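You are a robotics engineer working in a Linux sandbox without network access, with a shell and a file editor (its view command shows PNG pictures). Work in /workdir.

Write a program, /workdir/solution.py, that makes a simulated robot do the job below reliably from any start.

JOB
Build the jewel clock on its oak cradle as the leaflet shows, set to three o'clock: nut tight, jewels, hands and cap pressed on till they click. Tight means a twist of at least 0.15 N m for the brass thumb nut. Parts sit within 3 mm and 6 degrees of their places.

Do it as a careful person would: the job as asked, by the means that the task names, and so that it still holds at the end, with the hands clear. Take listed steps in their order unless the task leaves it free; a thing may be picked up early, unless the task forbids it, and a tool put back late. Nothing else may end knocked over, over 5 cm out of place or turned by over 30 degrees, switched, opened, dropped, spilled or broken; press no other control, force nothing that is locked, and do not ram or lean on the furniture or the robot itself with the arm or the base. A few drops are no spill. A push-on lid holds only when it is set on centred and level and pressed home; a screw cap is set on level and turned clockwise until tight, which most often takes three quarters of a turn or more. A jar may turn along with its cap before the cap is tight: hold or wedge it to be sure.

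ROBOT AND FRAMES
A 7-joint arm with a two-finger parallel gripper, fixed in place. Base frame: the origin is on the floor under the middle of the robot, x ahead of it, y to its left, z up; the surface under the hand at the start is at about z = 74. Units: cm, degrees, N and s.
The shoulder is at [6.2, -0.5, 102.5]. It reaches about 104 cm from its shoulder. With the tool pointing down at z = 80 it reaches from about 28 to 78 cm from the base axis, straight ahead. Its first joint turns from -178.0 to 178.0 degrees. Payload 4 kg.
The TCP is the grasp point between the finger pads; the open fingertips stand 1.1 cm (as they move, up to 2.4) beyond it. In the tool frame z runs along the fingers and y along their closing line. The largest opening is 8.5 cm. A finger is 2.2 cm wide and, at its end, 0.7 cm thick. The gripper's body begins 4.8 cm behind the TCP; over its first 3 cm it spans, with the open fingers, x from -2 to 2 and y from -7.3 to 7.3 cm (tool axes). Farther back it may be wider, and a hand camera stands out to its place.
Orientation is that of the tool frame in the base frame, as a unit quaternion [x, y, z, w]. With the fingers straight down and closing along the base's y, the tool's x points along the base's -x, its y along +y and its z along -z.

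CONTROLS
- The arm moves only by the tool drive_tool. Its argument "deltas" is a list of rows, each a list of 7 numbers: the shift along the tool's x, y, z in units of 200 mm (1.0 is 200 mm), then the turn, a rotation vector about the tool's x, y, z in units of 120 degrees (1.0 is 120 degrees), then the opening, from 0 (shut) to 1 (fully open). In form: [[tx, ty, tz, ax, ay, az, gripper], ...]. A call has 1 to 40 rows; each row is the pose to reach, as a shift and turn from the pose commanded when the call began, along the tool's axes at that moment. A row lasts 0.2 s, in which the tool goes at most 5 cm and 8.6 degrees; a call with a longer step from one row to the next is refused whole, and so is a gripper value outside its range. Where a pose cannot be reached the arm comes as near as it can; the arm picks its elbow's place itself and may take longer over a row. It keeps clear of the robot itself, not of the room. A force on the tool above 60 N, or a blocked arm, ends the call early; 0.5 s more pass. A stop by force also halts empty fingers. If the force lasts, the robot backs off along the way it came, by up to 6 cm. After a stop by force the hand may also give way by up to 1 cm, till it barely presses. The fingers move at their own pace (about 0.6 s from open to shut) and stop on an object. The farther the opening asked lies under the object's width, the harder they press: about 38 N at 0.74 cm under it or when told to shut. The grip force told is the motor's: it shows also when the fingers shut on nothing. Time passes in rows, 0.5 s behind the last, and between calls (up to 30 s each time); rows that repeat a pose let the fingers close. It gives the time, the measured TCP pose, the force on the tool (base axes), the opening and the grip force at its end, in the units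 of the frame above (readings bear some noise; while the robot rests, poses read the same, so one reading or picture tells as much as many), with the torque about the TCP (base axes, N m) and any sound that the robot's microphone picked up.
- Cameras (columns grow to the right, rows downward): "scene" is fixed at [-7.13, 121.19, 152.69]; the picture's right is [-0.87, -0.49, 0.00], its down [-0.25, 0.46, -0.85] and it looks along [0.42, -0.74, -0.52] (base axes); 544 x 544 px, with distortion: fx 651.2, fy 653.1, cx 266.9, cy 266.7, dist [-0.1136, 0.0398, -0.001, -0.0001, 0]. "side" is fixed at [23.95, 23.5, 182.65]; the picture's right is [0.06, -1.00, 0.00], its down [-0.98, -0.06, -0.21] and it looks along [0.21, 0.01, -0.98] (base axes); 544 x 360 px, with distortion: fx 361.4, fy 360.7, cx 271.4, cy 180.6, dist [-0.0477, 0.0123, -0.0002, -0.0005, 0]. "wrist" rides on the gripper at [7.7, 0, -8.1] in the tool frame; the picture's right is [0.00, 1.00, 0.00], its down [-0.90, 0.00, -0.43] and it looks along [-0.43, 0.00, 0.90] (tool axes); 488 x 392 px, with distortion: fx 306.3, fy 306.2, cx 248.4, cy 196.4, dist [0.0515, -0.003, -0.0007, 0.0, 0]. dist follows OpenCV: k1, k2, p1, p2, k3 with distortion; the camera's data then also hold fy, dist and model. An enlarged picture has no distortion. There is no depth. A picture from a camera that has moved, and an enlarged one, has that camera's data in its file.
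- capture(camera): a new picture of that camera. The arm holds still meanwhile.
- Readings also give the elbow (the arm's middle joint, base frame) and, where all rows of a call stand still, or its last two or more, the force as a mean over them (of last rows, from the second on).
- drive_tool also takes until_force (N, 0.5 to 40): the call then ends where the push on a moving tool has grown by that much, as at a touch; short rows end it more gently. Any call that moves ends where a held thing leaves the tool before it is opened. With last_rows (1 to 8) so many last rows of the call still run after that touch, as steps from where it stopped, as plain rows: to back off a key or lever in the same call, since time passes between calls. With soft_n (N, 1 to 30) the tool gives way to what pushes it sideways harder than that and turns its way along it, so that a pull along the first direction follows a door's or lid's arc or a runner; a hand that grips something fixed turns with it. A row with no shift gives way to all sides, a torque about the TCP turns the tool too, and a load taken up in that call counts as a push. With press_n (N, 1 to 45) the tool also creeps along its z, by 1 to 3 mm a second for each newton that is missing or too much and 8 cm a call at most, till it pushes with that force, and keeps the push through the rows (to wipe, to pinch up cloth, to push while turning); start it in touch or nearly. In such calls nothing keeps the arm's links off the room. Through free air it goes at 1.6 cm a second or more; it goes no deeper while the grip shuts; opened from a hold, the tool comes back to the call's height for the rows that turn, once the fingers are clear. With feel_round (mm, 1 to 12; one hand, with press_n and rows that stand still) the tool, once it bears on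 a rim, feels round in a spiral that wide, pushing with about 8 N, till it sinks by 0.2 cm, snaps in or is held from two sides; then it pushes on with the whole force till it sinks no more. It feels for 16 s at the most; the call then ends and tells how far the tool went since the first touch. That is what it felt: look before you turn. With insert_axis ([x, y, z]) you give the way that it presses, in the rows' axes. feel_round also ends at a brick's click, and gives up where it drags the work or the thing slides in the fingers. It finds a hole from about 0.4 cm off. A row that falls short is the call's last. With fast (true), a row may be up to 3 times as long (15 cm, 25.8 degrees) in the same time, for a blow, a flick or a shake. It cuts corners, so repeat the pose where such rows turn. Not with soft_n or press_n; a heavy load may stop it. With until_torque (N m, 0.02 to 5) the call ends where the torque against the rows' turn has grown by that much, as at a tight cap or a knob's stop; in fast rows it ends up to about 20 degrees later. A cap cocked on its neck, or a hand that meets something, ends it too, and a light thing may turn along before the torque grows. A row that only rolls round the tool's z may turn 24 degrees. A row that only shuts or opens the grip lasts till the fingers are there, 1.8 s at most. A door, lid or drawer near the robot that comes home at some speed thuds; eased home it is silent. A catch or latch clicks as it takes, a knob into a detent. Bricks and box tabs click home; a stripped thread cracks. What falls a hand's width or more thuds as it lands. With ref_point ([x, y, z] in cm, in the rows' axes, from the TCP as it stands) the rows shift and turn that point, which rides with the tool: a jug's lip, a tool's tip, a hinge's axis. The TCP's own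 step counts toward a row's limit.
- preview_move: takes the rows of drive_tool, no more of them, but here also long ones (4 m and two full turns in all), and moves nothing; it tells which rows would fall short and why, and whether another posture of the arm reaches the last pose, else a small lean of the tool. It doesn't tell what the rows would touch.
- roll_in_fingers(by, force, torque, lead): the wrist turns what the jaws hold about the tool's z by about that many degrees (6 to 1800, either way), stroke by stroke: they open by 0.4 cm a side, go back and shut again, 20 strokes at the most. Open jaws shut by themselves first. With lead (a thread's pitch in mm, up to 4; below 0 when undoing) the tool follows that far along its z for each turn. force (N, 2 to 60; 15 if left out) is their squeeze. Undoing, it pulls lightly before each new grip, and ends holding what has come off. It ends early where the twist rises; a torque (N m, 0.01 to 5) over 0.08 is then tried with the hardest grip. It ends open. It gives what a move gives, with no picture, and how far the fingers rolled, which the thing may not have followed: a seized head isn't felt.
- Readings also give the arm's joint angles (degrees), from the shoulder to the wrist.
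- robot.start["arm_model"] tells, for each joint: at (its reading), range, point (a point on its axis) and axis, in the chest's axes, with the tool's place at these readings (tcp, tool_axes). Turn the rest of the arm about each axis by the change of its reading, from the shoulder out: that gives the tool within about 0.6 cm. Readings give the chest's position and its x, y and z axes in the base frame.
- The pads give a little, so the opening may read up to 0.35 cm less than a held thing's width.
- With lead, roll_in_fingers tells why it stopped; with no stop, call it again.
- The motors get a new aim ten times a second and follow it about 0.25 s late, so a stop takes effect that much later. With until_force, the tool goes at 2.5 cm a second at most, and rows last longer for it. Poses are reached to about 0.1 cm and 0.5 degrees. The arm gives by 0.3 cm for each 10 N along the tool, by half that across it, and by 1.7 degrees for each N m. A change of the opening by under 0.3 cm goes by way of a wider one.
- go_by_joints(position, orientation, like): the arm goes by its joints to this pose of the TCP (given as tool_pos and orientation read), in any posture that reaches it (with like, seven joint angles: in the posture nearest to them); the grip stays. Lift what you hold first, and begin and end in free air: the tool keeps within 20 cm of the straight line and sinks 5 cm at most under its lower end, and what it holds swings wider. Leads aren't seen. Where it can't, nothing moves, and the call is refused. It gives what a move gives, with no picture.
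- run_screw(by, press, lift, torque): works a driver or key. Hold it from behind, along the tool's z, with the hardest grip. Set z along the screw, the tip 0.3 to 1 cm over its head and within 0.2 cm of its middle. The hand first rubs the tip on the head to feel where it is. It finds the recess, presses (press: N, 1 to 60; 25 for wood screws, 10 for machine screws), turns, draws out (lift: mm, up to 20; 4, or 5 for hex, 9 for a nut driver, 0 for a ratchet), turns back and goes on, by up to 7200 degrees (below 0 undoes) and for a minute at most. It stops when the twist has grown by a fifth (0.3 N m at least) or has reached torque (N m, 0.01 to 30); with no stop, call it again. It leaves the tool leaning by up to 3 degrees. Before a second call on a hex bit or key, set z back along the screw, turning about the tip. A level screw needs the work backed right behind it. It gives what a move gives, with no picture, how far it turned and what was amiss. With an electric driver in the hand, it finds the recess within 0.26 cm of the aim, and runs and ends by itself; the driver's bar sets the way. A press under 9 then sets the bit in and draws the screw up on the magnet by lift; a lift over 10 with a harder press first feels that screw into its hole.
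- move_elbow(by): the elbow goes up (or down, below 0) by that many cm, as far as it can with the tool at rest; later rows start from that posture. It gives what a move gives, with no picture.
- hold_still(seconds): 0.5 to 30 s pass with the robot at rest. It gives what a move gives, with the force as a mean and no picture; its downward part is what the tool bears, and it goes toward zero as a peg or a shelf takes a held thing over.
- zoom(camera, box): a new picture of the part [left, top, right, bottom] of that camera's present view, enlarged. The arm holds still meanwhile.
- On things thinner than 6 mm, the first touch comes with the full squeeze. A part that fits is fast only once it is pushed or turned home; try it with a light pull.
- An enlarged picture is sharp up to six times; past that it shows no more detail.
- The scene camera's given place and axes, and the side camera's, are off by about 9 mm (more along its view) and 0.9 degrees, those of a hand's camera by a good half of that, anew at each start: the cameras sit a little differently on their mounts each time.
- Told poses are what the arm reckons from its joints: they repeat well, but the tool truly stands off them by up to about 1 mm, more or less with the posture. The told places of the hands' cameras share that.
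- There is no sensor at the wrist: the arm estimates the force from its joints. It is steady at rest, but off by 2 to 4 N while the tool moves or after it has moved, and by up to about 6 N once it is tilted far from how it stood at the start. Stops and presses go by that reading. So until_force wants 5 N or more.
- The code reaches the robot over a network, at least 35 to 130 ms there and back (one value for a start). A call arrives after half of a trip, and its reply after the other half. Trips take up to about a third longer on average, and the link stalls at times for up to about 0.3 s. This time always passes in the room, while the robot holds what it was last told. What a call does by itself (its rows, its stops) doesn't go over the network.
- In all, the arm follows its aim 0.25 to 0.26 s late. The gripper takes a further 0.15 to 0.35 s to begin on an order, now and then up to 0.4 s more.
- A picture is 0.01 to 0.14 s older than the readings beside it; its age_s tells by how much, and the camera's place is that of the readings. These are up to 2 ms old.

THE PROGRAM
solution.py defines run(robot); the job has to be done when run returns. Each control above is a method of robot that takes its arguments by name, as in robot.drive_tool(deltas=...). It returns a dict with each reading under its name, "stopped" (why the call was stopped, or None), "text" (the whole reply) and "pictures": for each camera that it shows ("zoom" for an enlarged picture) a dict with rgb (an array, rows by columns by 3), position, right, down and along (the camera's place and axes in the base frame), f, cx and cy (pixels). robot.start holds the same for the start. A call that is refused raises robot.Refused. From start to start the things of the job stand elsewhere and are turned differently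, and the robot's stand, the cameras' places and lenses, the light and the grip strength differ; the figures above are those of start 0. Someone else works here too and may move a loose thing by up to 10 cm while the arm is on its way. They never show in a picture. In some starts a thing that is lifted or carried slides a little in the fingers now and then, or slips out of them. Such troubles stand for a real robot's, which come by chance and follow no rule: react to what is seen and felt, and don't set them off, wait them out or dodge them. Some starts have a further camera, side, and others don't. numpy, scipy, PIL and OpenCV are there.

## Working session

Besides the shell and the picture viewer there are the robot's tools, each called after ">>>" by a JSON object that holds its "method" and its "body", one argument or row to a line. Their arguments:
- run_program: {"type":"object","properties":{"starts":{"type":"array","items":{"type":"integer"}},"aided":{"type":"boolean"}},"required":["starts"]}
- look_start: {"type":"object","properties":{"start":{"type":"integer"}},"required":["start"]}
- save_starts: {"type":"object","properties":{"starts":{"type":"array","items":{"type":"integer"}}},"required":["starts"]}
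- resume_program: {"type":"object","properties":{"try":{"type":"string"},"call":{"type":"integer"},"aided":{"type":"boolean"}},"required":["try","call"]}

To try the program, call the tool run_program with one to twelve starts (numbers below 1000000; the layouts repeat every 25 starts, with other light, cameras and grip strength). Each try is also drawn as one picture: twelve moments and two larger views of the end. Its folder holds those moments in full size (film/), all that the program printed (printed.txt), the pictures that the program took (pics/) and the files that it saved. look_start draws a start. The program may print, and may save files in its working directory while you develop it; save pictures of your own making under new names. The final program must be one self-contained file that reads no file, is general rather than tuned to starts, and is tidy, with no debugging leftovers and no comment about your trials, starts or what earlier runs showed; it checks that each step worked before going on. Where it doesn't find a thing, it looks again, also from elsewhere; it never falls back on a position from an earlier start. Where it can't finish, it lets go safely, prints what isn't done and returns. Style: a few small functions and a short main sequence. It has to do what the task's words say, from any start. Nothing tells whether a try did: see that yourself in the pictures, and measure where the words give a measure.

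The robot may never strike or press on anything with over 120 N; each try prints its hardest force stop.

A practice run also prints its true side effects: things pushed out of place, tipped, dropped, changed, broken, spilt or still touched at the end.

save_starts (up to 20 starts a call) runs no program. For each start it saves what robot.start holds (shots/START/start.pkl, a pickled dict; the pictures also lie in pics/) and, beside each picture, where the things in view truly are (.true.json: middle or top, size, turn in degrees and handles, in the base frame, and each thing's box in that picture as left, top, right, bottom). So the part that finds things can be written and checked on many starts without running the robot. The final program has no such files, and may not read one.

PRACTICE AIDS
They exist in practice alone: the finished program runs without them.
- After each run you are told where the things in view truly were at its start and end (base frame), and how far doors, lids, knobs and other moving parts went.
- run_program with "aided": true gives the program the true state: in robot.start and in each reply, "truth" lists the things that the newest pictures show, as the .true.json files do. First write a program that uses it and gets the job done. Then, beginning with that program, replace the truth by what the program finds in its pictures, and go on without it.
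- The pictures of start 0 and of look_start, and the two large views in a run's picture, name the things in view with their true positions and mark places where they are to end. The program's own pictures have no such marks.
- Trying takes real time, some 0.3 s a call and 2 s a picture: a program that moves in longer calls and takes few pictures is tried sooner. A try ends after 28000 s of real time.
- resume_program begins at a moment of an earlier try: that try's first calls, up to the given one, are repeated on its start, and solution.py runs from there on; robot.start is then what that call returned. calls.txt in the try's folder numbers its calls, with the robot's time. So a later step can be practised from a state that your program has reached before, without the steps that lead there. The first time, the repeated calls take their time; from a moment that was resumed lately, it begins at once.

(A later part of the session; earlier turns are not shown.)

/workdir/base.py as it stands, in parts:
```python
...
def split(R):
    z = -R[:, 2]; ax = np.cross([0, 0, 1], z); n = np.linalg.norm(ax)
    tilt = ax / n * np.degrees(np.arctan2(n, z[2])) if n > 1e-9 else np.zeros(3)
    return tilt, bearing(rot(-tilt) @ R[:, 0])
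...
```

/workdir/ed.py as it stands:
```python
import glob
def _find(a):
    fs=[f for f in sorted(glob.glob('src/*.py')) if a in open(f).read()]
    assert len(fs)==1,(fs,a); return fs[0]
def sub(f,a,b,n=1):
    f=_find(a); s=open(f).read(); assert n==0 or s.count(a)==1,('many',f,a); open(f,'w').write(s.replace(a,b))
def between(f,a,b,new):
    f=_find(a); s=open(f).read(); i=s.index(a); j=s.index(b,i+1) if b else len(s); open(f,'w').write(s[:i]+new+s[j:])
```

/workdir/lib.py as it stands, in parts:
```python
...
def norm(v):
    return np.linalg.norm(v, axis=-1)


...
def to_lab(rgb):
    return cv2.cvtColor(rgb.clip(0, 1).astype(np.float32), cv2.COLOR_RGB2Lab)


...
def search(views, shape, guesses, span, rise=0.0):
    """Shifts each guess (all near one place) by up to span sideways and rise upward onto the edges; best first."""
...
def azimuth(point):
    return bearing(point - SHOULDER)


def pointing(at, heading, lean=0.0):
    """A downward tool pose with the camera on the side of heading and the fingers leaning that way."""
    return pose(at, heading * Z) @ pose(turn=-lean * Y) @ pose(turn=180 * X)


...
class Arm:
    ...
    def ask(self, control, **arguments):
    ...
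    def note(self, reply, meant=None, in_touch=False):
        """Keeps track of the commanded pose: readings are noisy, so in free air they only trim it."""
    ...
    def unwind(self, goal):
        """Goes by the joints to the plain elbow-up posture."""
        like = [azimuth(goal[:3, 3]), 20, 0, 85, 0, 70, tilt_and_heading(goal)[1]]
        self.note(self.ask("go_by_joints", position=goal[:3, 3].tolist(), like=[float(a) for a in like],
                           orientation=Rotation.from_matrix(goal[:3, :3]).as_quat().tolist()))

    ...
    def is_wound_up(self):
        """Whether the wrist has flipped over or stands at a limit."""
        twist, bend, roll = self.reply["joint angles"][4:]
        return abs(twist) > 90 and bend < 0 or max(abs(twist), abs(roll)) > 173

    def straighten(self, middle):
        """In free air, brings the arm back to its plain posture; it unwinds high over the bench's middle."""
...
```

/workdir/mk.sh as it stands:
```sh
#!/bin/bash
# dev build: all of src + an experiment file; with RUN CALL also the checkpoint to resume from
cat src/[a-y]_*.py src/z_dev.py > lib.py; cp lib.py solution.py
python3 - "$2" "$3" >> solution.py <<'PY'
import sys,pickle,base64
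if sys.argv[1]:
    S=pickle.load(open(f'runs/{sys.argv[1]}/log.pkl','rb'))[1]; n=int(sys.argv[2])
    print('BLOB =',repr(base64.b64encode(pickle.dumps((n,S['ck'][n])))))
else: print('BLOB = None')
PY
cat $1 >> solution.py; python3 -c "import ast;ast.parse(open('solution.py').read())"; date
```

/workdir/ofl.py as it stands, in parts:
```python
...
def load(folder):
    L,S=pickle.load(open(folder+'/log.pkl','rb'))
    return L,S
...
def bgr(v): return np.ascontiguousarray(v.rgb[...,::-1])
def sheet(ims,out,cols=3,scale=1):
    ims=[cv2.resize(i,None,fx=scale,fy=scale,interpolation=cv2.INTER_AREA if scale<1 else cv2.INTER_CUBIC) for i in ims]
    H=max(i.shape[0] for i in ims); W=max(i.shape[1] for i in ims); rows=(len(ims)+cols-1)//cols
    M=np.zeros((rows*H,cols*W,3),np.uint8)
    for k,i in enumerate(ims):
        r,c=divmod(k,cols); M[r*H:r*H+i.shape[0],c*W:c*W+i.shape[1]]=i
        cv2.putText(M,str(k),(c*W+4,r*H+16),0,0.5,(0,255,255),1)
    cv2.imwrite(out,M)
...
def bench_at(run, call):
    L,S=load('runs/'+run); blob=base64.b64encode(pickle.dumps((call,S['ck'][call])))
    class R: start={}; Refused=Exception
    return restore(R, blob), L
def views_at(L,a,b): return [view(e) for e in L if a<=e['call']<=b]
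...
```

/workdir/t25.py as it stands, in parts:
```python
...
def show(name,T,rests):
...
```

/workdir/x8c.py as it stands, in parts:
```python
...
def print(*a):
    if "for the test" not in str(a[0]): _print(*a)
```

```bash
cd /workdir && cat t32.py; python3 - <<'E'
import pickle,re
L,S=pickle.load(open('runs/036_start49/log.pkl','rb'))
prev=None
for n,name,k,text in S['calls']:
    m=re.search(r'joint angles: \[(.*?)\]',text); p=re.search(r'tool_pos: \[(.*?)\]',text)
    if m:
        j=[float(x) for x in m[1].split(',')]
        if j[1]<5 or abs(j[0])>100: print(n,name,j,p[1], 'short' if 'short' in text else '')
E
tail -30 runs/036_start49/trace.txt
```

```text
import pickle,glob,json,numpy as np
for r in sorted(glob.glob('runs/03[1356]_*')):
    L,S=pickle.load(open(r+'/log.pkl','rb')); J=[]
    F=S['ck'][min(S['ck'])]['bench']['frame'] if 'ck' in S else None
    prev=None
    for c in S['calls']:
        d=dict(l.split(': ',1) for l in c[3].split('\n') if ': ' in l)
        if 'joint angles' in d:
            p=np.array(json.loads(d['tool_pos'])); j=json.loads(d['joint angles']); J.append((c[0],*j,np.degrees(np.arctan2(p[1],p[0]-6))))
            if 'left the tool' in c[3]:
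                name=S['ck'][max(k for k in S['ck'] if k<=c[0])]['name']
                print('   SLIP',r[5:],c[0],name,'from',(np.linalg.inv(F)@np.r_[prev,1])[:3].round(1),'at',(np.linalg.inv(F)@np.r_[p,1])[:3].round(1),[l[:60] for l in c[3].split('\n') if 'left the' in l])
            prev=p
    J=np.array(J); big=J[abs(J[:,3])>85]; d=J[:,1]-J[:,8]
    print(r[5:],'J1',J[:,1].min(),J[:,1].max(),'J1-az',d.min().round(),d.max().round(),'J2min',J[:,2].min(),'J3',J[:,3].min(),J[:,3].max(),'n>85',len(big),big[:,0].astype(int)[[0,-1]] if len(big) else '','mirror',((J[:,2]<0)&(abs(J[:,3])>85)).sum())
1 go_by_joints [18.0, 0.2, -5.8, 98.7, -0.5, 55.6, 0.6] 46.54, 18.21, 111.75 
27 drive_tool [30.2, -4.9, -16.4, 113.9, -3.0, 45.3, 3.5] 31.93, 29.47, 106.11 
29 drive_tool [19.1, -29.2, -0.9, 128.5, -1.9, 55.3, 3.2] 28.0, 9.03, 106.18 
31 drive_tool [-0.3, -29.3, 6.4, 128.4, 7.6, 56.0, -10.3] 29.14, -5.91, 106.17 
33 drive_tool [1.2, 1.7, 17.0, 107.6, -1.0, 45.2, 1.4] 49.08, -11.56, 106.25 
647 drive_tool [10.3, -24.8, 4.9, 125.6, 4.0, 53.4, -4.9] 32.82, 0.95, 106.88 
649 drive_tool [23.6, -24.2, -1.9, 125.2, -1.6, 53.7, 2.6] 29.88, 12.25, 106.89 
667 drive_tool [34.4, -3.9, 24.6, 112.8, 3.2, 45.2, -2.9] 46.49, 5.98, 106.18 
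669 drive_tool [41.9, -3.3, 14.6, 112.5, 1.3, 45.1, -1.0] 42.62, 18.44, 106.25 
731 drive_tool [34.3, -16.6, 19.3, 122.0, 10.7, 48.5, -11.8] 38.43, 4.5, 106.21 
733 drive_tool [43.7, -15.3, 10.2, 121.6, 5.4, 48.1, -5.9] 34.38, 16.36, 106.21 
758 drive_tool [-31.4, -18.6, -25.3, 122.3, -17.4, 50.2, 20.9] 37.45, 3.97, 106.1 
760 drive_tool [-19.1, -19.7, -31.0, 121.4, -22.0, 52.8, 26.9] 33.63, 15.62, 106.24 
801 drive_tool [70.2, -24.7, 54.7, 118.7, 36.5, 55.8, -38.6] 42.29, -5.9, 106.22 
803 drive_tool [83.3, -20.6, 52.6, 118.5, 30.7, 52.8, -32.4] 42.05, 6.93, 106.12 
805 drive_tool [137.2, -48.0, 119.2, 88.7, 43.8, 69.7, -26.8] 56.12, -6.65, 89.6 
807 drive_tool [137.1, -47.9, 119.2, 88.8, 43.8, 69.7, -26.8] 56.1, -6.66, 89.67 
808 move_elbow [157.2, -35.8, 159.7, 87.9, 13.8, 58.7, -2.3] 56.14, -6.66, 89.64 
809 drive_tool [159.9, -39.5, 141.1, 88.3, 26.8, 61.8, -26.3] 56.32, 4.97, 89.7 
811 drive_tool [159.8, -39.4, 141.1, 88.3, 26.8, 61.8, -26.3] 56.32, 4.94, 89.71 
812 move_elbow [171.4, -35.5, 161.6, 87.9, 12.3, 58.6, -14.1] 56.32, 4.93, 89.69 
813 drive_tool [154.8, -46.5, 143.5, 90.7, 32.5, 53.7, -13.9] 57.51, -1.18, 82.39 
815 drive_tool [155.1, -49.3, 144.4, 91.5, 34.4, 50.9, -14.6] 57.56, -1.2, 79.68 
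816 drive_tool [154.5, -52.0, 143.3, 92.3, 38.3, 49.1, -17.6] 57.52, -1.28, 77.41 
817 drive_tool [154.4, -51.9, 143.2, 92.3, 38.3, 49.1, -17.5] 57.53, -1.26, 77.49 
818 drive_tool [153.5, -49.9, 141.3, 91.6, 37.0, 52.1, -16.8] 57.49, -1.15, 79.9 
819 drive_tool [152.1, -47.3, 138.7, 90.3, 35.4, 56.3, -15.5] 57.5, -1.27, 83.25 
820 move_elbow [166.9, -41.5, 165.4, 89.7, 12.3, 50.4, 3.1] 57.5, -1.19, 83.17 
821 drive_tool [160.5, -54.9, 147.2, 71.7, 30.3, 61.9, -17.9] 65.37, -1.45, 81.39 
822 drive_tool [159.2, -59.1, 144.4, 73.1, 35.8, 58.9, -21.5] 65.42, -1.41, 77.49 
823 drive_tool [159.3, -59.1, 144.4, 73.1, 35.8, 59.0, -21.5] 65.4, -1.41, 77.49 
824 drive_tool [159.3, -59.1, 144.4, 73.0, 35.8, 59.0, -21.5] 65.4, -1.41, 77.49 
825 drive_tool [158.7, -57.2, 143.0, 72.2, 35.2, 61.8, -21.0] 65.42, -1.47, 80.08 
826 drive_tool [158.7, -54.7, 142.7, 71.1, 33.2, 64.7, -19.8] 65.43, -1.4, 83.09 
827 move_elbow [173.5, -49.8, 174.3, 70.3, 5.0, 60.0, -1.2] 65.43, -1.4, 83.08 
828 drive_tool [158.6, -46.3, 155.2, 68.7, 19.0, 68.9, -5.0] 64.09, -7.04, 89.69 
830 drive_tool [158.6, -46.3, 155.2, 68.7, 19.0, 68.9, -5.0] 64.09, -7.04, 89.68 
831 move_elbow [163.4, -44.9, 165.3, 68.5, 11.2, 67.8, 0.2] 64.1, -7.03, 89.71 
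832 drive_tool [163.6, -49.4, 140.6, 69.1, 30.5, 71.6, -23.6] 64.3, 4.53, 89.59 
834 drive_tool [163.6, -49.4, 140.7, 69.1, 30.4, 71.6, -23.6] 64.3, 4.52, 89.61 
835 move_elbow [169.3, -46.5, 153.8, 69.0, 20.1, 68.9, -16.9] 64.26, 4.55, 89.56 
836 drive_tool [150.7, -64.0, 118.7, 71.4, 55.0, 74.5, 94.5] 65.44, -1.46, 82.51 
838 drive_tool [150.9, -66.2, 119.7, 72.5, 56.8, 72.0, 93.4] 65.54, -1.38, 79.78 
839 drive_tool [150.9, -68.0, 120.5, 73.2, 58.4, 70.1, 92.5] 65.52, -1.41, 77.5 
840 drive_tool [150.9, -68.1, 120.5, 73.3, 58.4, 70.1, 92.5] 65.52, -1.42, 77.5 
841 drive_tool [150.7, -66.2, 119.0, 72.4, 57.1, 72.7, 93.2] 65.53, -1.38, 80.08 
842 drive_tool [150.6, -63.3, 118.4, 71.2, 54.5, 75.1, 94.7] 65.49, -1.41, 83.4 
843 move_elbow [170.2, -50.2, 167.4, 70.0, 11.3, 60.9, 121.1] 65.49, -1.37, 83.36 
844 drive_tool [175.5, -61.6, 113.7, 70.1, 54.8, 80.2, -79.0] 59.59, 24.65, 87.23 
847 drive_tool [175.3, -64.3, 110.7, 71.2, 59.6, 81.1, -81.8] 59.6, 24.75, 85.83 
848 drive_tool [175.2, -65.6, 111.5, 72.3, 60.6, 79.3, -82.5] 59.6, 24.71, 83.95 
849 drive_tool [175.6, -65.5, 111.7, 72.1, 60.8, 79.5, -82.7] 59.67, 24.76, 83.94 
850 drive_tool [175.5, -63.8, 110.7, 71.0, 59.5, 81.6, -81.8] 59.6, 24.71, 86.29 
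851 drive_tool [175.6, -63.8, 110.7, 70.9, 59.5, 81.7, -81.8] 59.6, 24.73, 86.3 
852 move_elbow [175.6, -63.8, 110.7, 70.9, 59.5, 81.7, -81.8] 59.6, 24.73, 86.29 
853 drive_tool [168.3, -61.3, 98.6, 65.5, 60.4, 94.5, -28.1] 60.77, 18.99, 95.39 
855 drive_tool [168.3, -61.2, 98.6, 65.5, 60.4, 94.5, -28.2] 60.77, 19.0, 95.39 
856 move_elbow [174.3, -48.8, 128.4, 65.1, 36.5, 81.5, -15.6] 60.78, 19.02, 95.43 
857 drive_tool [175.4, -62.7, 95.3, 66.0, 62.9, 96.2, -37.2] 57.56, 25.98, 95.42 short
858 drive_tool [175.4, -62.7, 95.4, 66.0, 62.8, 96.2, -37.1] 57.58, 25.96, 95.44 
859 drive_tool [175.4, -62.7, 95.4, 66.0, 62.8, 96.2, -37.1] 57.57, 25.96, 95.44 
860 drive_tool [175.4, -62.7, 95.4, 66.0, 62.8, 96.2, -37.1] 57.57, 25.96, 95.44 
861 drive_tool [175.4, -62.7, 95.4, 66.0, 62.8, 96.2, -37.1] 57.57, 25.96, 95.44 
862 move_elbow [175.4, -62.7, 95.4, 66.0, 62.8, 96.2, -37.1] 57.57, 25.96, 95.44 
863 drive_tool [133.2, -45.7, 65.4, 109.7, 62.0, 78.5, -58.2] 47.67, 13.46, 106.18 
865 drive_tool [149.2, -42.9, 67.1, 109.5, 59.7, 75.8, -56.1] 41.6, 25.38, 106.27 
867 drive_tool [170.5, -56.6, 93.0, 46.8, 63.8, 105.3, -16.5] 64.66, 16.31, 106.75 
869 drive_tool [170.5, -56.6, 93.0, 46.7, 63.8, 105.4, -16.4] 64.67, 16.31, 106.76 
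870 move_elbow [174.0, -46.8, 123.8, 46.4, 38.3, 95.3, -7.1] 64.68, 16.32, 106.79 
871 drive_tool [175.3, -54.5, 96.6, 49.5, 60.1, 103.0, -22.9] 62.08, 21.96, 106.79 short
872 drive_tool [175.3, -54.4, 96.7, 49.4, 60.0, 103.0, -22.8] 62.09, 21.96, 106.82 
873 drive_tool [175.3, -54.4, 96.7, 49.4, 60.0, 103.0, -22.8] 62.09, 21.96, 106.82 
874 drive_tool [175.3, -54.4, 96.7, 49.4, 60.0, 103.0, -22.8] 62.08, 21.96, 106.81 
875 drive_tool [175.3, -54.4, 96.7, 49.4, 60.0, 103.0, -22.8] 62.09, 21.96, 106.81 
876 move_elbow [175.3, -54.4, 96.7, 49.4, 60.0, 103.0, -22.8] 62.08, 21.96, 106.81 
877 drive_tool [129.2, -41.6, 72.9, 106.0, 59.4, 72.9, -52.6] 51.17, 10.35, 106.19 
879 drive_tool [144.7, -39.8, 74.1, 106.1, 57.6, 70.5, -51.2] 46.27, 22.94, 106.25 
881 drive_tool [170.8, -55.0, 97.6, 46.3, 60.0, 103.6, -14.9] 64.76, 16.34, 106.8 
883 drive_tool [170.8, -55.0, 97.6, 46.3, 60.0, 103.6, -14.9] 64.76, 16.34, 106.8 
884 move_elbow [174.8, -46.3, 126.5, 46.0, 36.4, 94.8, -6.0] 64.72, 16.4, 106.83 
885 drive_tool [175.2, -57.0, 89.4, 50.4, 66.0, 105.7, -25.3] 61.82, 22.41, 106.82 short
886 drive_tool [175.3, -56.9, 89.4, 50.3, 66.0, 105.7, -25.3] 61.81, 22.42, 106.82 
887 drive_tool [175.3, -56.9, 89.4, 50.3, 66.0, 105.7, -25.3] 61.81, 22.42, 106.83 
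888 drive_tool [175.3, -56.9, 89.4, 50.3, 66.0, 105.7, -25.3] 61.81, 22.42, 106.82 
889 drive_tool [175.3, -56.9, 89.4, 50.3, 66.0, 105.7, -25.3] 61.81, 22.42, 106.82 
890 move_elbow [175.2, -54.6, 95.4, 50.4, 60.7, 103.0, -23.7] 61.81, 22.42, 106.84 
891 drive_tool [129.5, -41.6, 72.7, 106.2, 59.3, 72.8, -52.9] 50.92, 10.73, 106.12 
893 drive_tool [145.2, -39.7, 74.1, 106.3, 57.7, 70.5, -51.6] 46.0, 23.29, 106.22 
895 drive_tool [171.1, -54.9, 97.8, 46.3, 60.3, 103.8, -15.1] 64.74, 16.37, 106.82 
897 drive_tool [171.1, -54.9, 97.8, 46.3, 60.3, 103.8, -15.1] 64.74, 16.37, 106.81 
898 move_elbow [174.9, -46.5, 125.5, 46.1, 37.6, 95.1, -6.8] 64.69, 16.41, 106.85 
899 drive_tool [175.4, -54.8, 96.1, 48.8, 60.6, 103.6, -22.3] 62.23, 21.78, 106.85 short
900 drive_tool [175.4, -54.7, 96.1, 48.8, 60.6, 103.6, -22.3] 62.23, 21.77, 106.88 
901 drive_tool [175.4, -54.7, 96.1, 48.8, 60.6, 103.6, -22.3] 62.23, 21.77, 106.87 
902 drive_tool [175.4, -54.7, 96.1, 48.8, 60.6, 103.6, -22.3] 62.23, 21.77, 106.87 
903 drive_tool [175.4, -54.7, 96.1, 48.8, 60.6, 103.6, -22.3] 62.23, 21.77, 106.87 
904 move_elbow [175.4, -54.7, 96.1, 48.8, 60.6, 103.6, -22.3] 62.23, 21.77, 106.87 
905 drive_tool [128.9, -42.0, 72.4, 106.4, 60.1, 72.9, -53.3] 51.24, 10.2, 106.17 
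907 drive_tool [145.2, -40.1, 74.2, 106.0, 58.1, 71.1, -51.7] 46.37, 22.92, 106.17 
909 drive_tool [170.9, -54.9, 97.7, 46.4, 60.1, 103.6, -14.9] 64.75, 16.34, 106.82 
911 drive_tool [170.9, -54.9, 97.7, 46.4, 60.1, 103.6, -14.9] 64.75, 16.33, 106.82 
912 move_elbow [174.9, -46.3, 126.6, 46.1, 36.6, 94.8, -6.1] 64.77, 16.36, 106.78 
913 drive_tool [175.6, -56.7, 90.5, 49.8, 65.4, 105.7, -24.8] 61.84, 22.35, 106.83 short
914 drive_tool [175.6, -56.6, 90.6, 49.8, 65.3, 105.7, -24.8] 61.85, 22.34, 106.82 
915 drive_tool [175.6, -56.6, 90.6, 49.8, 65.3, 105.7, -24.8] 61.85, 22.34, 106.82 
916 drive_tool [175.6, -56.6, 90.6, 49.8, 65.3, 105.7, -24.8] 61.85, 22.34, 106.82 
917 drive_tool [175.6, -56.6, 90.6, 49.8, 65.3, 105.7, -24.8] 61.85, 22.34, 106.82 
918 move_elbow [175.5, -55.4, 93.6, 49.9, 62.6, 104.2, -24.1] 61.85, 22.32, 106.83 
919 drive_tool [131.2, -44.6, 70.6, 106.4, 62.2, 76.1, -55.3] 51.05, 10.82, 106.08 
920 drive_tool [130.9, -44.6, 70.4, 106.5, 62.2, 76.1, -55.3] 50.95, 10.73, 106.11 
922 drive_tool [147.0, -42.5, 72.1, 106.1, 60.3, 73.9, -53.6] 45.96, 23.38, 106.2 
924 drive_tool [170.6, -56.0, 94.6, 46.6, 62.6, 104.8, -15.9] 64.7, 16.24, 106.82 
926 drive_tool [170.6, -56.0, 94.5, 46.6, 62.6, 104.8, -15.9] 64.69, 16.29, 106.77 
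927 move_elbow [174.6, -46.4, 125.7, 46.2, 37.1, 94.9, -6.3] 64.75, 16.26, 106.82 
928 drive_tool [175.4, -56.7, 90.9, 48.9, 65.1, 105.9, -23.7] 62.19, 21.88, 106.86 short
929 drive_tool [175.4, -56.6, 91.0, 48.8, 65.1, 105.9, -23.6] 62.18, 21.86, 106.88 
930 drive_tool [175.4, -56.6, 91.0, 48.8, 65.1, 105.9, -23.6] 62.18, 21.86, 106.88 
931 drive_tool [175.4, -56.6, 91.0, 48.8, 65.1, 105.9, -23.6] 62.18, 21.86, 106.87 
932 drive_tool [175.4, -56.6, 91.0, 48.8, 65.1, 105.9, -23.6] 62.18, 21.86, 106.88 
933 move_elbow [175.4, -55.6, 93.7, 48.9, 62.7, 104.7, -23.0] 62.18, 21.85, 106.9 
934 drive_tool [130.2, -44.2, 70.8, 106.7, 62.1, 75.4, -55.5] 51.16, 10.35, 106.05 
936 drive_tool [146.4, -42.2, 72.8, 105.5, 59.6, 73.8, -52.8] 46.39, 22.93, 106.23 
938 drive_tool [170.6, -55.6, 95.4, 46.8, 61.8, 104.3, -15.7] 64.64, 16.38, 106.82 
940 drive_tool [170.6, -55.6, 95.4, 46.8, 61.8, 104.3, -15.7] 64.64, 16.38, 106.83 
941 move_elbow [174.9, -46.0, 127.1, 46.4, 36.0, 94.5, -5.9] 64.65, 16.4, 106.83 
942 drive_tool [175.3, -58.1, 86.4, 50.5, 68.9, 107.1, -26.4] 61.87, 22.3, 106.84 short
943 drive_tool [175.3, -58.1, 86.4, 50.4, 68.8, 107.1, -26.3] 61.87, 22.3, 106.87 
944 drive_tool [175.3, -58.1, 86.4, 50.5, 68.8, 107.1, -26.3] 61.87, 22.3, 106.87 
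945 drive_tool [175.3, -58.1, 86.4, 50.5, 68.8, 107.1, -26.3] 61.87, 22.3, 106.86 
946 drive_tool [175.3, -58.1, 86.4, 50.5, 68.8, 107.1, -26.3] 61.87, 22.3, 106.87 
947 move_elbow [175.3, -53.0, 99.6, 50.1, 57.0, 101.2, -22.6] 61.89, 22.34, 106.91 
948 drive_tool [126.9, -37.1, 75.7, 106.8, 55.6, 67.4, -49.8] 50.96, 10.65, 106.17 
950 drive_tool [144.1, -36.2, 77.4, 105.7, 53.9, 67.0, -47.9] 46.1, 23.26, 106.14 
952 drive_tool [170.9, -53.7, 101.1, 46.6, 57.0, 102.2, -14.2] 64.68, 16.35, 106.83 
954 drive_tool [170.9, -53.6, 101.1, 46.6, 57.0, 102.2, -14.2] 64.68, 16.33, 106.85 
955 move_elbow [173.8, -47.2, 122.2, 46.4, 39.8, 95.6, -7.7] 64.68, 16.34, 106.86 
956 drive_tool [175.4, -54.7, 96.1, 49.0, 60.7, 103.6, -22.4] 62.16, 21.87, 106.85 short
957 drive_tool [175.4, -54.7, 96.2, 48.9, 60.6, 103.6, -22.3] 62.16, 21.85, 106.88 
958 drive_tool [175.4, -54.7, 96.2, 48.9, 60.6, 103.6, -22.3] 62.16, 21.85, 106.87 
959 drive_tool [175.4, -54.7, 96.2, 48.9, 60.6, 103.6, -22.3] 62.16, 21.85, 106.87 
960 drive_tool [175.4, -54.7, 96.2, 48.9, 60.6, 103.6, -22.3] 62.16, 21.85, 106.87 
961 move_elbow [175.4, -54.7, 96.2, 48.9, 60.6, 103.6, -22.3] 62.16, 21.85, 106.87 
962 drive_tool [129.3, -42.2, 72.3, 106.4, 60.2, 73.3, -53.9] 51.13, 10.32, 106.15 
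964 drive_tool [145.4, -40.5, 74.0, 105.9, 58.3, 71.5, -51.9] 46.33, 22.94, 106.16 
966 drive_tool [170.8, -55.1, 97.1, 46.6, 60.6, 103.8, -15.4] 64.7, 16.4, 106.8 
968 drive_tool [170.8, -55.1, 97.1, 46.6, 60.6, 103.8, -15.4] 64.7, 16.4, 106.81 
969 move_elbow [174.9, -46.2, 126.2, 46.2, 36.8, 94.8, -6.5] 64.68, 16.45, 106.85 
970 drive_tool [175.7, -54.8, 95.6, 49.7, 60.9, 103.6, -23.6] 61.76, 22.44, 106.79 short
971 drive_tool [175.7, -54.7, 95.7, 49.7, 60.8, 103.6, -23.7] 61.75, 22.44, 106.79 
972 drive_tool [175.7, -54.7, 95.7, 49.7, 60.8, 103.6, -23.7] 61.76, 22.44, 106.79 
973 drive_tool [175.7, -54.7, 95.7, 49.7, 60.8, 103.6, -23.7] 61.76, 22.44, 106.79 
974 drive_tool [175.7, -54.7, 95.7, 49.7, 60.8, 103.6, -23.7] 61.76, 22.44, 106.79 
975 move_elbow [175.7, -54.7, 95.7, 49.7, 60.8, 103.6, -23.7] 61.76, 22.44, 106.79 
976 drive_tool [129.4, -43.1, 71.2, 107.0, 60.9, 73.6, -54.1] 50.91, 10.67, 106.12 
978 drive_tool [146.3, -40.8, 73.6, 106.0, 58.6, 72.1, -52.1] 45.93, 23.33, 106.12 
980 drive_tool [171.0, -55.4, 96.9, 46.0, 60.8, 104.1, -15.0] 64.77, 16.36, 106.74 
982 drive_tool [171.0, -55.3, 96.9, 46.1, 60.8, 104.1, -15.0] 64.76, 16.36, 106.78 
983 move_elbow [174.8, -46.5, 125.8, 46.0, 37.1, 95.0, -6.3] 64.77, 16.4, 106.78 
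984 drive_tool [175.2, -53.5, 98.6, 50.4, 58.2, 101.6, -22.8] 61.89, 22.29, 106.74 short
985 drive_tool [175.2, -53.5, 98.6, 50.4, 58.1, 101.6, -22.8] 61.9, 22.29, 106.76 
986 drive_tool [175.2, -53.5, 98.6, 50.4, 58.1, 101.6, -22.8] 61.9, 22.29, 106.75 
987 drive_tool [175.2, -53.5, 98.6, 50.4, 58.1, 101.6, -22.8] 61.9, 22.29, 106.75 
988 drive_tool [175.2, -53.5, 98.6, 50.4, 58.1, 101.6, -22.8] 61.9, 22.29, 106.75 
989 move_elbow [175.2, -53.5, 98.6, 50.4, 58.1, 101.6, -22.8] 61.9, 22.29, 106.75 
990 drive_tool [128.4, -39.2, 74.4, 106.0, 57.1, 70.5, -51.4] 50.93, 10.69, 106.31 
991 drive_tool [128.7, -39.3, 74.6, 105.6, 56.9, 70.9, -51.0] 50.94, 10.65, 106.28 
993 drive_tool [144.1, -37.6, 75.7, 106.3, 55.4, 68.0, -49.4] 45.94, 23.29, 106.19 
995 drive_tool [170.9, -54.1, 100.1, 46.4, 57.9, 102.7, -14.5] 64.7, 16.36, 106.86 
997 drive_tool [170.9, -54.1, 100.1, 46.4, 57.9, 102.7, -14.5] 64.71, 16.35, 106.86 
998 move_elbow [175.3, -45.6, 128.8, 46.2, 34.6, 94.3, -5.4] 64.7, 16.36, 106.87 
999 drive_tool [175.4, -56.9, 90.2, 49.1, 65.7, 106.0, -24.3] 62.13, 22.0, 106.87 short
1000 drive_tool [175.4, -56.8, 90.3, 49.1, 65.6, 106.0, -24.2] 62.1, 22.02, 106.9 
1001 drive_tool [175.4, -56.8, 90.3, 49.1, 65.6, 106.0, -24.2] 62.1, 22.02, 106.9 
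1002 drive_tool [175.7, -56.5, 90.4, 48.2, 65.6, 106.5, -24.2] 62.14, 21.92, 107.32 short
1003 drive_tool [175.7, -56.5, 90.4, 48.2, 65.6, 106.5, -24.2] 62.14, 21.91, 107.33 
[810] recognise minute hand True 0.89 [ -1.8  -25.85  -2.47  -0.26  -0.24 156.64]
[810] hold 0.56 1.22 [-22.5, 0] 0.0 135.25
[810] rescue 3.02 10.0 0 1.75
[814] above 0.85 [ 0.01  0.05  0.   -0.   -0.    0.17] [-0.02 -0.01  0.01 -0.02  0.01  0.02]
[817] grip 1.57 43.0
[818] spot 2.33 0.0 [  6.   -26.    -0.06] 0.0
[822] down F [1.1, 1.2, 4.8] Tz 0.16 w 1.57 
[825] == turned minute hand 1247.8 J3 143.0
[825] try 3.14 [  6.  -26.   -1.9]
[833] hub 0.83 [0.5 0.3]
[833] recognise minute hand True 0.89 [  6.08 -25.95  -2.45   0.8    2.52 147.27]
[833] hold 0.56 1.16 [-22.5, 0] 0.0 126.01
[837] above 0.89 [-0.03 -0.01 -0.   -0.    0.    0.  ] [ 0.02 -0.01 -0.02  0.02 -0.06 -0.09]
[840] grip 1.47 42.3
[846] in hand 0.67 [ 0.05  0.07 -0.13  0.75 -1.2  -0.  ] 1.47
[846] mark 0.64 [ 0.17 -0.07  0.    0.   -0.    0.33]
[848] in F [1.0, -1.5, 2.6] Tz 0.03 w 1.47 heard: snap|stopped in row 12: FORCE
[848] gap 0.1 [-0.02 -0.  ]
[849] let go F [0.8, -2.3, 2.5] Tz 0.1 w 2.27 
[858] TROUBLE minute hand the arm did not get there
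[872] TROUBLE minute hand the arm did not get there
[886] TROUBLE minute hand the arm did not get there
[900] TROUBLE minute hand the arm did not get there
[914] TROUBLE minute hand the arm did not get there
[929] TROUBLE minute hand the arm did not get there
[943] TROUBLE minute hand the arm did not get there
[957] TROUBLE minute hand the arm did not get there
[971] TROUBLE minute hand the arm did not get there
[985] TROUBLE minute hand the arm did not get there
[1000] TROUBLE minute hand the arm did not get there
```

```bash
cd /workdir && python3 - <<'E'
from ed import *
sub('','''        """Whether the wrist has flipped over or stands at a limit."""
        twist, bend, roll = self.reply["joint angles"][4:]
        return abs(twist) > 90 and bend < 0 or max(abs(twist), abs(roll)) > 173
''','''        """Whether the shoulder or the wrist has flipped over, or a joint stands at its limit."""
        pan, lift, swivel, _, twist, bend, roll = self.reply["joint angles"]
        return abs(swivel) > 85 and lift < 0 or abs(twist) > 90 and bend < 0 or max(abs(pan), abs(twist), abs(roll)) > 173
''')
E
cat x0.py; cat > xm.py <<'E'

def run(robot):
    arm = Arm(robot)
    for pos, like, heading in [((56, -6.6, 100), [137,-48,119,88,44,70,-27], 0), ((60, 19, 100), [170,-60,98,65,60,94,-28], 0), ((55, -20, 100), [-160,-48,-130,88,-44,70,27], 0), ((58, 0, 100), [150,-64,118,71,55,74,94], 130)]:
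        T = pointing(np.array(pos, float), azimuth(np.array(pos, float)) + heading)
        try:
            arm.unwind(pointing(np.array([46., 0, 108]), 0))
            for k in (0.3, 0.6, 1):
                l = [like[0]*k, like[1]*k, like[2]*k, like[3], like[4]*k, like[5], like[6]*k]
                P = pointing(np.array([46., 0, 108]) * (1 - k) + k * np.array(pos), azimuth(np.array(pos, float)) + heading * k)
                try:
                    arm.note(arm.ask("go_by_joints", position=P[:3, 3].tolist(), like=l, orientation=Rotation.from_matrix(P[:3, :3]).as_quat().tolist()))
                except Trouble as t: print('set', k, t)
            print('before', arm.reply['joint angles'], arm.reply['tool_pos'], arm.is_wound_up())
            arm.straighten(np.array([58., 15, 77.5]))
            print('after', arm.reply['joint angles'], arm.reply['tool_pos'], arm.is_wound_up())
        except Trouble as t:
            print('trouble', t, arm.reply['joint angles'], arm.reply['tool_pos'])
E
./mk.sh xm.py
```

```text
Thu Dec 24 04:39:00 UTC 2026
```

>>> {"method": "run_program", "body": {
  "starts": [49]
}}

```text
start 49: the program ran to its end; ended at 94 s after 24 calls; force stops 0; side effects: none; picture: runs/037_start49/film.png
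truly, at the start (base frame, cm): black clock movement middle [49.8, 40.5, 78.5], turned -90.0 degrees; red rubber ring middle [48.0, 49.0, 76.1], turned -90.0 degrees; cream clock face middle [64.4, 53.0, 75.7], turned -90.0 degrees; silver washer middle [48.0, 55.0, 76.1], turned -90.0 degrees; brass thumb nut middle [41.1, 40.3, 74.4], turned 0.0 degrees; red jewel middle [62.7, 6.6, 75.7], turned 159.0 degrees; orange jewel middle [63.4, -17.5, 75.0], turned 2.0 degrees; yellow jewel middle [52.2, -12.9, 75.7], turned 88.0 degrees; green jewel middle [61.9, -1.5, 75.7], turned 97.0 degrees; blue jewel middle [42.1, 14.0, 75.0], turned 89.0 degrees; purple jewel middle [73.6, 6.6, 75.7], turned -138.0 degrees; red jewel middle [45.2, 20.6, 75.7], turned 113.0 degrees; orange jewel middle [48.5, -9.4, 75.7], turned -149.0 degrees; yellow jewel middle [44.2, -14.9, 75.7], turned -47.0 degrees; green jewel middle [41.9, 27.3, 74.8], turned 95.0 degrees; blue jewel middle [73.8, 1.4, 75.7], turned -33.0 degrees
truly, at the end (base frame, cm): black clock movement middle [49.8, 40.5, 78.5], turned -90.0 degrees; red rubber ring middle [48.0, 49.0, 76.1], turned -90.0 degrees; cream clock face middle [64.4, 53.0, 75.7], turned -90.0 degrees; silver washer middle [48.0, 55.0, 76.1], turned -90.0 degrees; brass thumb nut middle [41.1, 40.3, 74.4], turned 0.0 degrees; red jewel middle [62.7, 6.6, 75.7], turned 159.0 degrees; orange jewel middle [63.4, -17.5, 75.0], turned 2.0 degrees; yellow jewel middle [52.2, -12.9, 75.7], turned 88.0 degrees; green jewel middle [61.9, -1.5, 75.7], turned 97.0 degrees; blue jewel middle [42.1, 14.0, 75.0], turned 89.0 degrees; purple jewel middle [73.6, 6.6, 75.7], turned -138.0 degrees; red jewel middle [45.2, 20.6, 75.7], turned 113.0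 degrees; orange jewel middle [48.5, -9.4, 75.7], turned -149.0 degrees; yellow jewel middle [44.2, -14.9, 75.7], turned -47.0 degrees; green jewel middle [41.9, 27.3, 74.8], turned 95.0 degrees; blue jewel middle [73.8, 1.4, 75.7], turned -33.0 degrees
before [135.8, -41.8, 113.6, 78.9, 38.0, 83.0, -28.3] [55.96, -6.6, 100.0] True
after [19.1, 26.5, 5.3, 70.2, -2.3, 83.5, 2.1] [54.06, 13.85, 105.49] False
before [169.3, -57.2, 98.9, 61.4, 57.0, 98.3, -31.1] [60.01, 19.02, 99.97] True
after [18.5, 26.3, 4.2, 70.4, -1.8, 83.1, 1.4] [54.09, 13.93, 105.53] False
before [-174.5, -43.3, -117.1, 69.8, -37.4, 87.5, 29.2] [54.97, -19.97, 100.03] True
after [17.7, 26.3, 2.7, 70.4, -1.0, 83.1, 1.1] [54.03, 13.83, 105.52] False
before [143.6, -48.4, 104.8, 74.9, 46.2, 89.4, 97.3] [57.99, -0.02, 100.04] True
after [18.9, 26.4, 4.9, 70.4, -2.0, 83.3, 1.8] [54.06, 13.82, 105.46] False
```

```bash
cd /workdir; grep -n "" runs/036_start38/trace.txt | awk -F'[][]' '$2>=790 && $2<=930' | cut -c1-200 | head -50; echo; awk -F'[][]' '$2>=640 && $2<=720' runs/036_start44/trace.txt | cut -c1-200; cat > t33.py <<'E'
from ofl import *
def grey(v,g,top=80):
    lab=to_lab(v.rgb*g); return np.minimum(lab[...,0]+2*norm(lab[...,1:]),top)
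ims=[]
for run,ck,a,b in [('036_start38',795,825,832),('036_start44',649,675,682)]:
    bn,L=bench_at(run,ck)
    for v in views_at(L,a,b)[:4]:
        ims+= [bgr(v), cv2.cvtColor((grey(v,bn.survey.gains)*3).astype(np.uint8),cv2.COLOR_GRAY2BGR)]
sheet(ims,'v/show.png',4,0.75)
E
python3 t33.py
```

```text
325:[790] let go F [-0.3, -0.3, 0.5] Tz 0.07 w 2.32 
326:[795] seated hour hand 0.77 [-0.01  0.01  0.01  0.29  0.06 -0.49]
327:[795] runout [-0.03  0.09  0.  ]
328:[795] == next minute hand 1141.3 J3 11.0
329:[795] try 1.41 [ 12.5  -25.33  -1.9 ]
330:[799] hub 0.83 [0.7  0.43]
331:[799] recognise minute hand True 0.84 [ 12.45 -25.28  -2.61  -3.28  -0.15  25.08]
332:[799] hold 1.05 1.05 [-22.5, 10] 10.0 26.97
333:[802] above 0.83 [ 0.01  0.01 -0.   -0.    0.    0.1 ] [-0.    0.02 -0.02  0.04 -0.1   0.05]
334:[805] grip 1.47 32.7
335:[807] DROP minute hand [ 2.16 -4.51  6.69]
336:[809] TROUBLE minute hand dropped for the test
337:[820] clock 0.7 [ 0.01  0.07 -0.    0.    0.   -0.04]
338:[824] seated minute hand 0.59 [  0.01   0.    -0.83   0.09  -0.17 -64.1 ]
339:[828] on shaft 0.6 [ -0.85   0.5    5.22 -11.07  33.67  33.9 ]
340:[828] try 1.62 [ 2.5 -4.5  1.3]
341:[832] hub 0.68 [0.9  0.85]
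342:[832] recognise minute hand False 0.68 [ 3.23 -2.02  1.99  0.48 43.31 11.86]
343:[838] try 1.31 [10.    1.17  1.3 ]
344:[842] hub 0.6 [0.5  0.48]
345:[842] recognise minute hand True 0.57 [   7.25   -0.24    1.59  -40.6  -167.95   17.33]
346:[847] hub 0.51 [0.5  0.45 0.46 0.43]
347:[847] recognise minute hand True 0.54 [  7.11  -0.14   2.1   40.31 164.64  22.18]
348:[852] try 1.19 [ 7.17 -5.33  1.3 ]
349:[856] hub 0.59 [1.4  1.31]
350:[856] recognise minute hand False 0.59 [  7.66  -4.45   0.34 -61.5   18.38 137.45]
351:[861] try 1.32 [ 9.67 -1.67  1.3 ]
352:[865] hub 0.52 [0.5  0.49]
353:[865] recognise minute hand True 0.58 [  7.45  -0.23   1.74  18.86  20.93 155.56]
354:[870] hub 0.51 [0.45 0.5  0.46 0.53]
355:[870] recognise minute hand True 0.54 [  6.81  -0.3    0.44  11.07   6.25 154.19]
356:[892] try 1.24 [1.67 0.5  1.3 ]
357:[894] TROUBLE minute hand the arm did not get there
358:[907] clock 0.72 [ 0.01  0.05 -0.    0.    0.   -0.04]
359:[911] seated minute hand 0.59 [  0.01  -0.    -0.83   0.01  -0.31 -48.33]
360:[915] on shaft 0.58 [ -0.89   0.39   5.5  -12.98  33.77  35.15]
361:[915] try 1.13 [ 5.67 -5.17  1.3 ]
362:[919] hub 0.73 [0.25 0.39]
363:[919] recognise minute hand True 0.7 [ 2.5  -3.9   1.32 38.32 12.51 73.98]
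364:[924] hub 0.72 [0.26 0.38 0.23 0.56]
365:[924] recognise minute hand True 0.63 [   2.91   -4.16    1.97 -131.62 -116.98   11.08]
366:[924] hold none
367:[924] hold 2.34 6.48 [np.float64(158.0021630699239), 155] -25.0 116.03
368:[926] above 0.46 [-0.08 -0.03  0.01  0.06  0.15  1.12] [-0.02  0.01 -0.    0.04 -0.01  0.03]
369:[928] TROUBLE minute hand the fingers met something

[641] in hand 0.56 [-0.03  0.01  0.02 -1.04 -1.14 -0.  ] 1.49
[641] mark 0.64 [ 0.   -0.05  0.    0.   -0.   -0.05]
[643] in F [-1.3, 0.9, 0.0] Tz 0.09 w 1.49 heard: snap|stopped in row 16: FORCE
[643] gap 0.04 [-0.04  0.09]
[644] let go F [-1.3, 1.3, -0.3] Tz 0.05 w 2.28 
[649] seated hour hand 0.67 [ 0.   -0.01  0.08  0.23 -0.05  0.23]
[649] runout [-0.01  0.    0.  ]
[649] == next minute hand 899.7 J3 1.0
[649] try 1.22 [ -8.67 -39.    -1.9 ]
[653] hub 0.73 [0.6  0.23]
[653] recognise minute hand True 0.82 [ -8.68 -39.24  -2.55  -0.76   6.36 176.64]
[653] hold 0.56 1.13 [22.5, 0] 1.01 -119.41
[655] above 0.78 [ 0.03 -0.    0.   -0.    0.02  0.29] [ 0.04  0.01 -0.    0.16 -0.02 -0.09]
[658] grip 1.49 44.0
[661] DROP minute hand [-0.01  0.    7.05]
[663] TROUBLE minute hand dropped for the test
[674] clock 0.71 [0.01 0.02 0.   0.   0.01 0.21]
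[678] seated minute hand 0.46 [  0.19   0.01   0.97   0.01   0.17 -11.91]
[682] on shaft 0.66 [-0.12  0.01  4.88  2.48 40.37 -0.76]
[682] try 1.22 [9.67 1.17 1.3 ]
[686] hub 0.49 [0.47 0.47]
[686] recognise minute hand True 0.49 [   6.86   -0.16    1.05  -21.44  -27.56 -145.34]
[691] hub 0.5 [0.49 0.49 0.51 0.43]
[691] recognise minute hand True 0.43 [  7.13   0.02   1.27  23.58 -12.82 166.35]
[696] try 1.3 [3.5  0.17 1.3 ]
[700] hub 0.56 [0.81 0.56]
[700] recognise minute hand False 0.5 [   3.76   -1.24    0.31  -16.69    0.66 -139.83]
[705] hub 0.53 [0.78 0.89 0.83 0.38]
[705] recognise minute hand False 0.48 [   3.67   -1.23    0.14  -23.24   -2.86 -138.54]
[710] try 1.17 [ 9.5 -1.5  1.3]
[714] hub 0.52 [0.52 0.52]
[714] recognise minute hand True 0.49 [   7.53   -0.06    2.41   40.1  -158.17   -2.11]
[719] hub 0.45 [0.43 0.47 0.42 0.45]
[719] recognise minute hand True 0.45 [  7.14  -0.25   2.12 -23.07 171.52  25.8 ]
```

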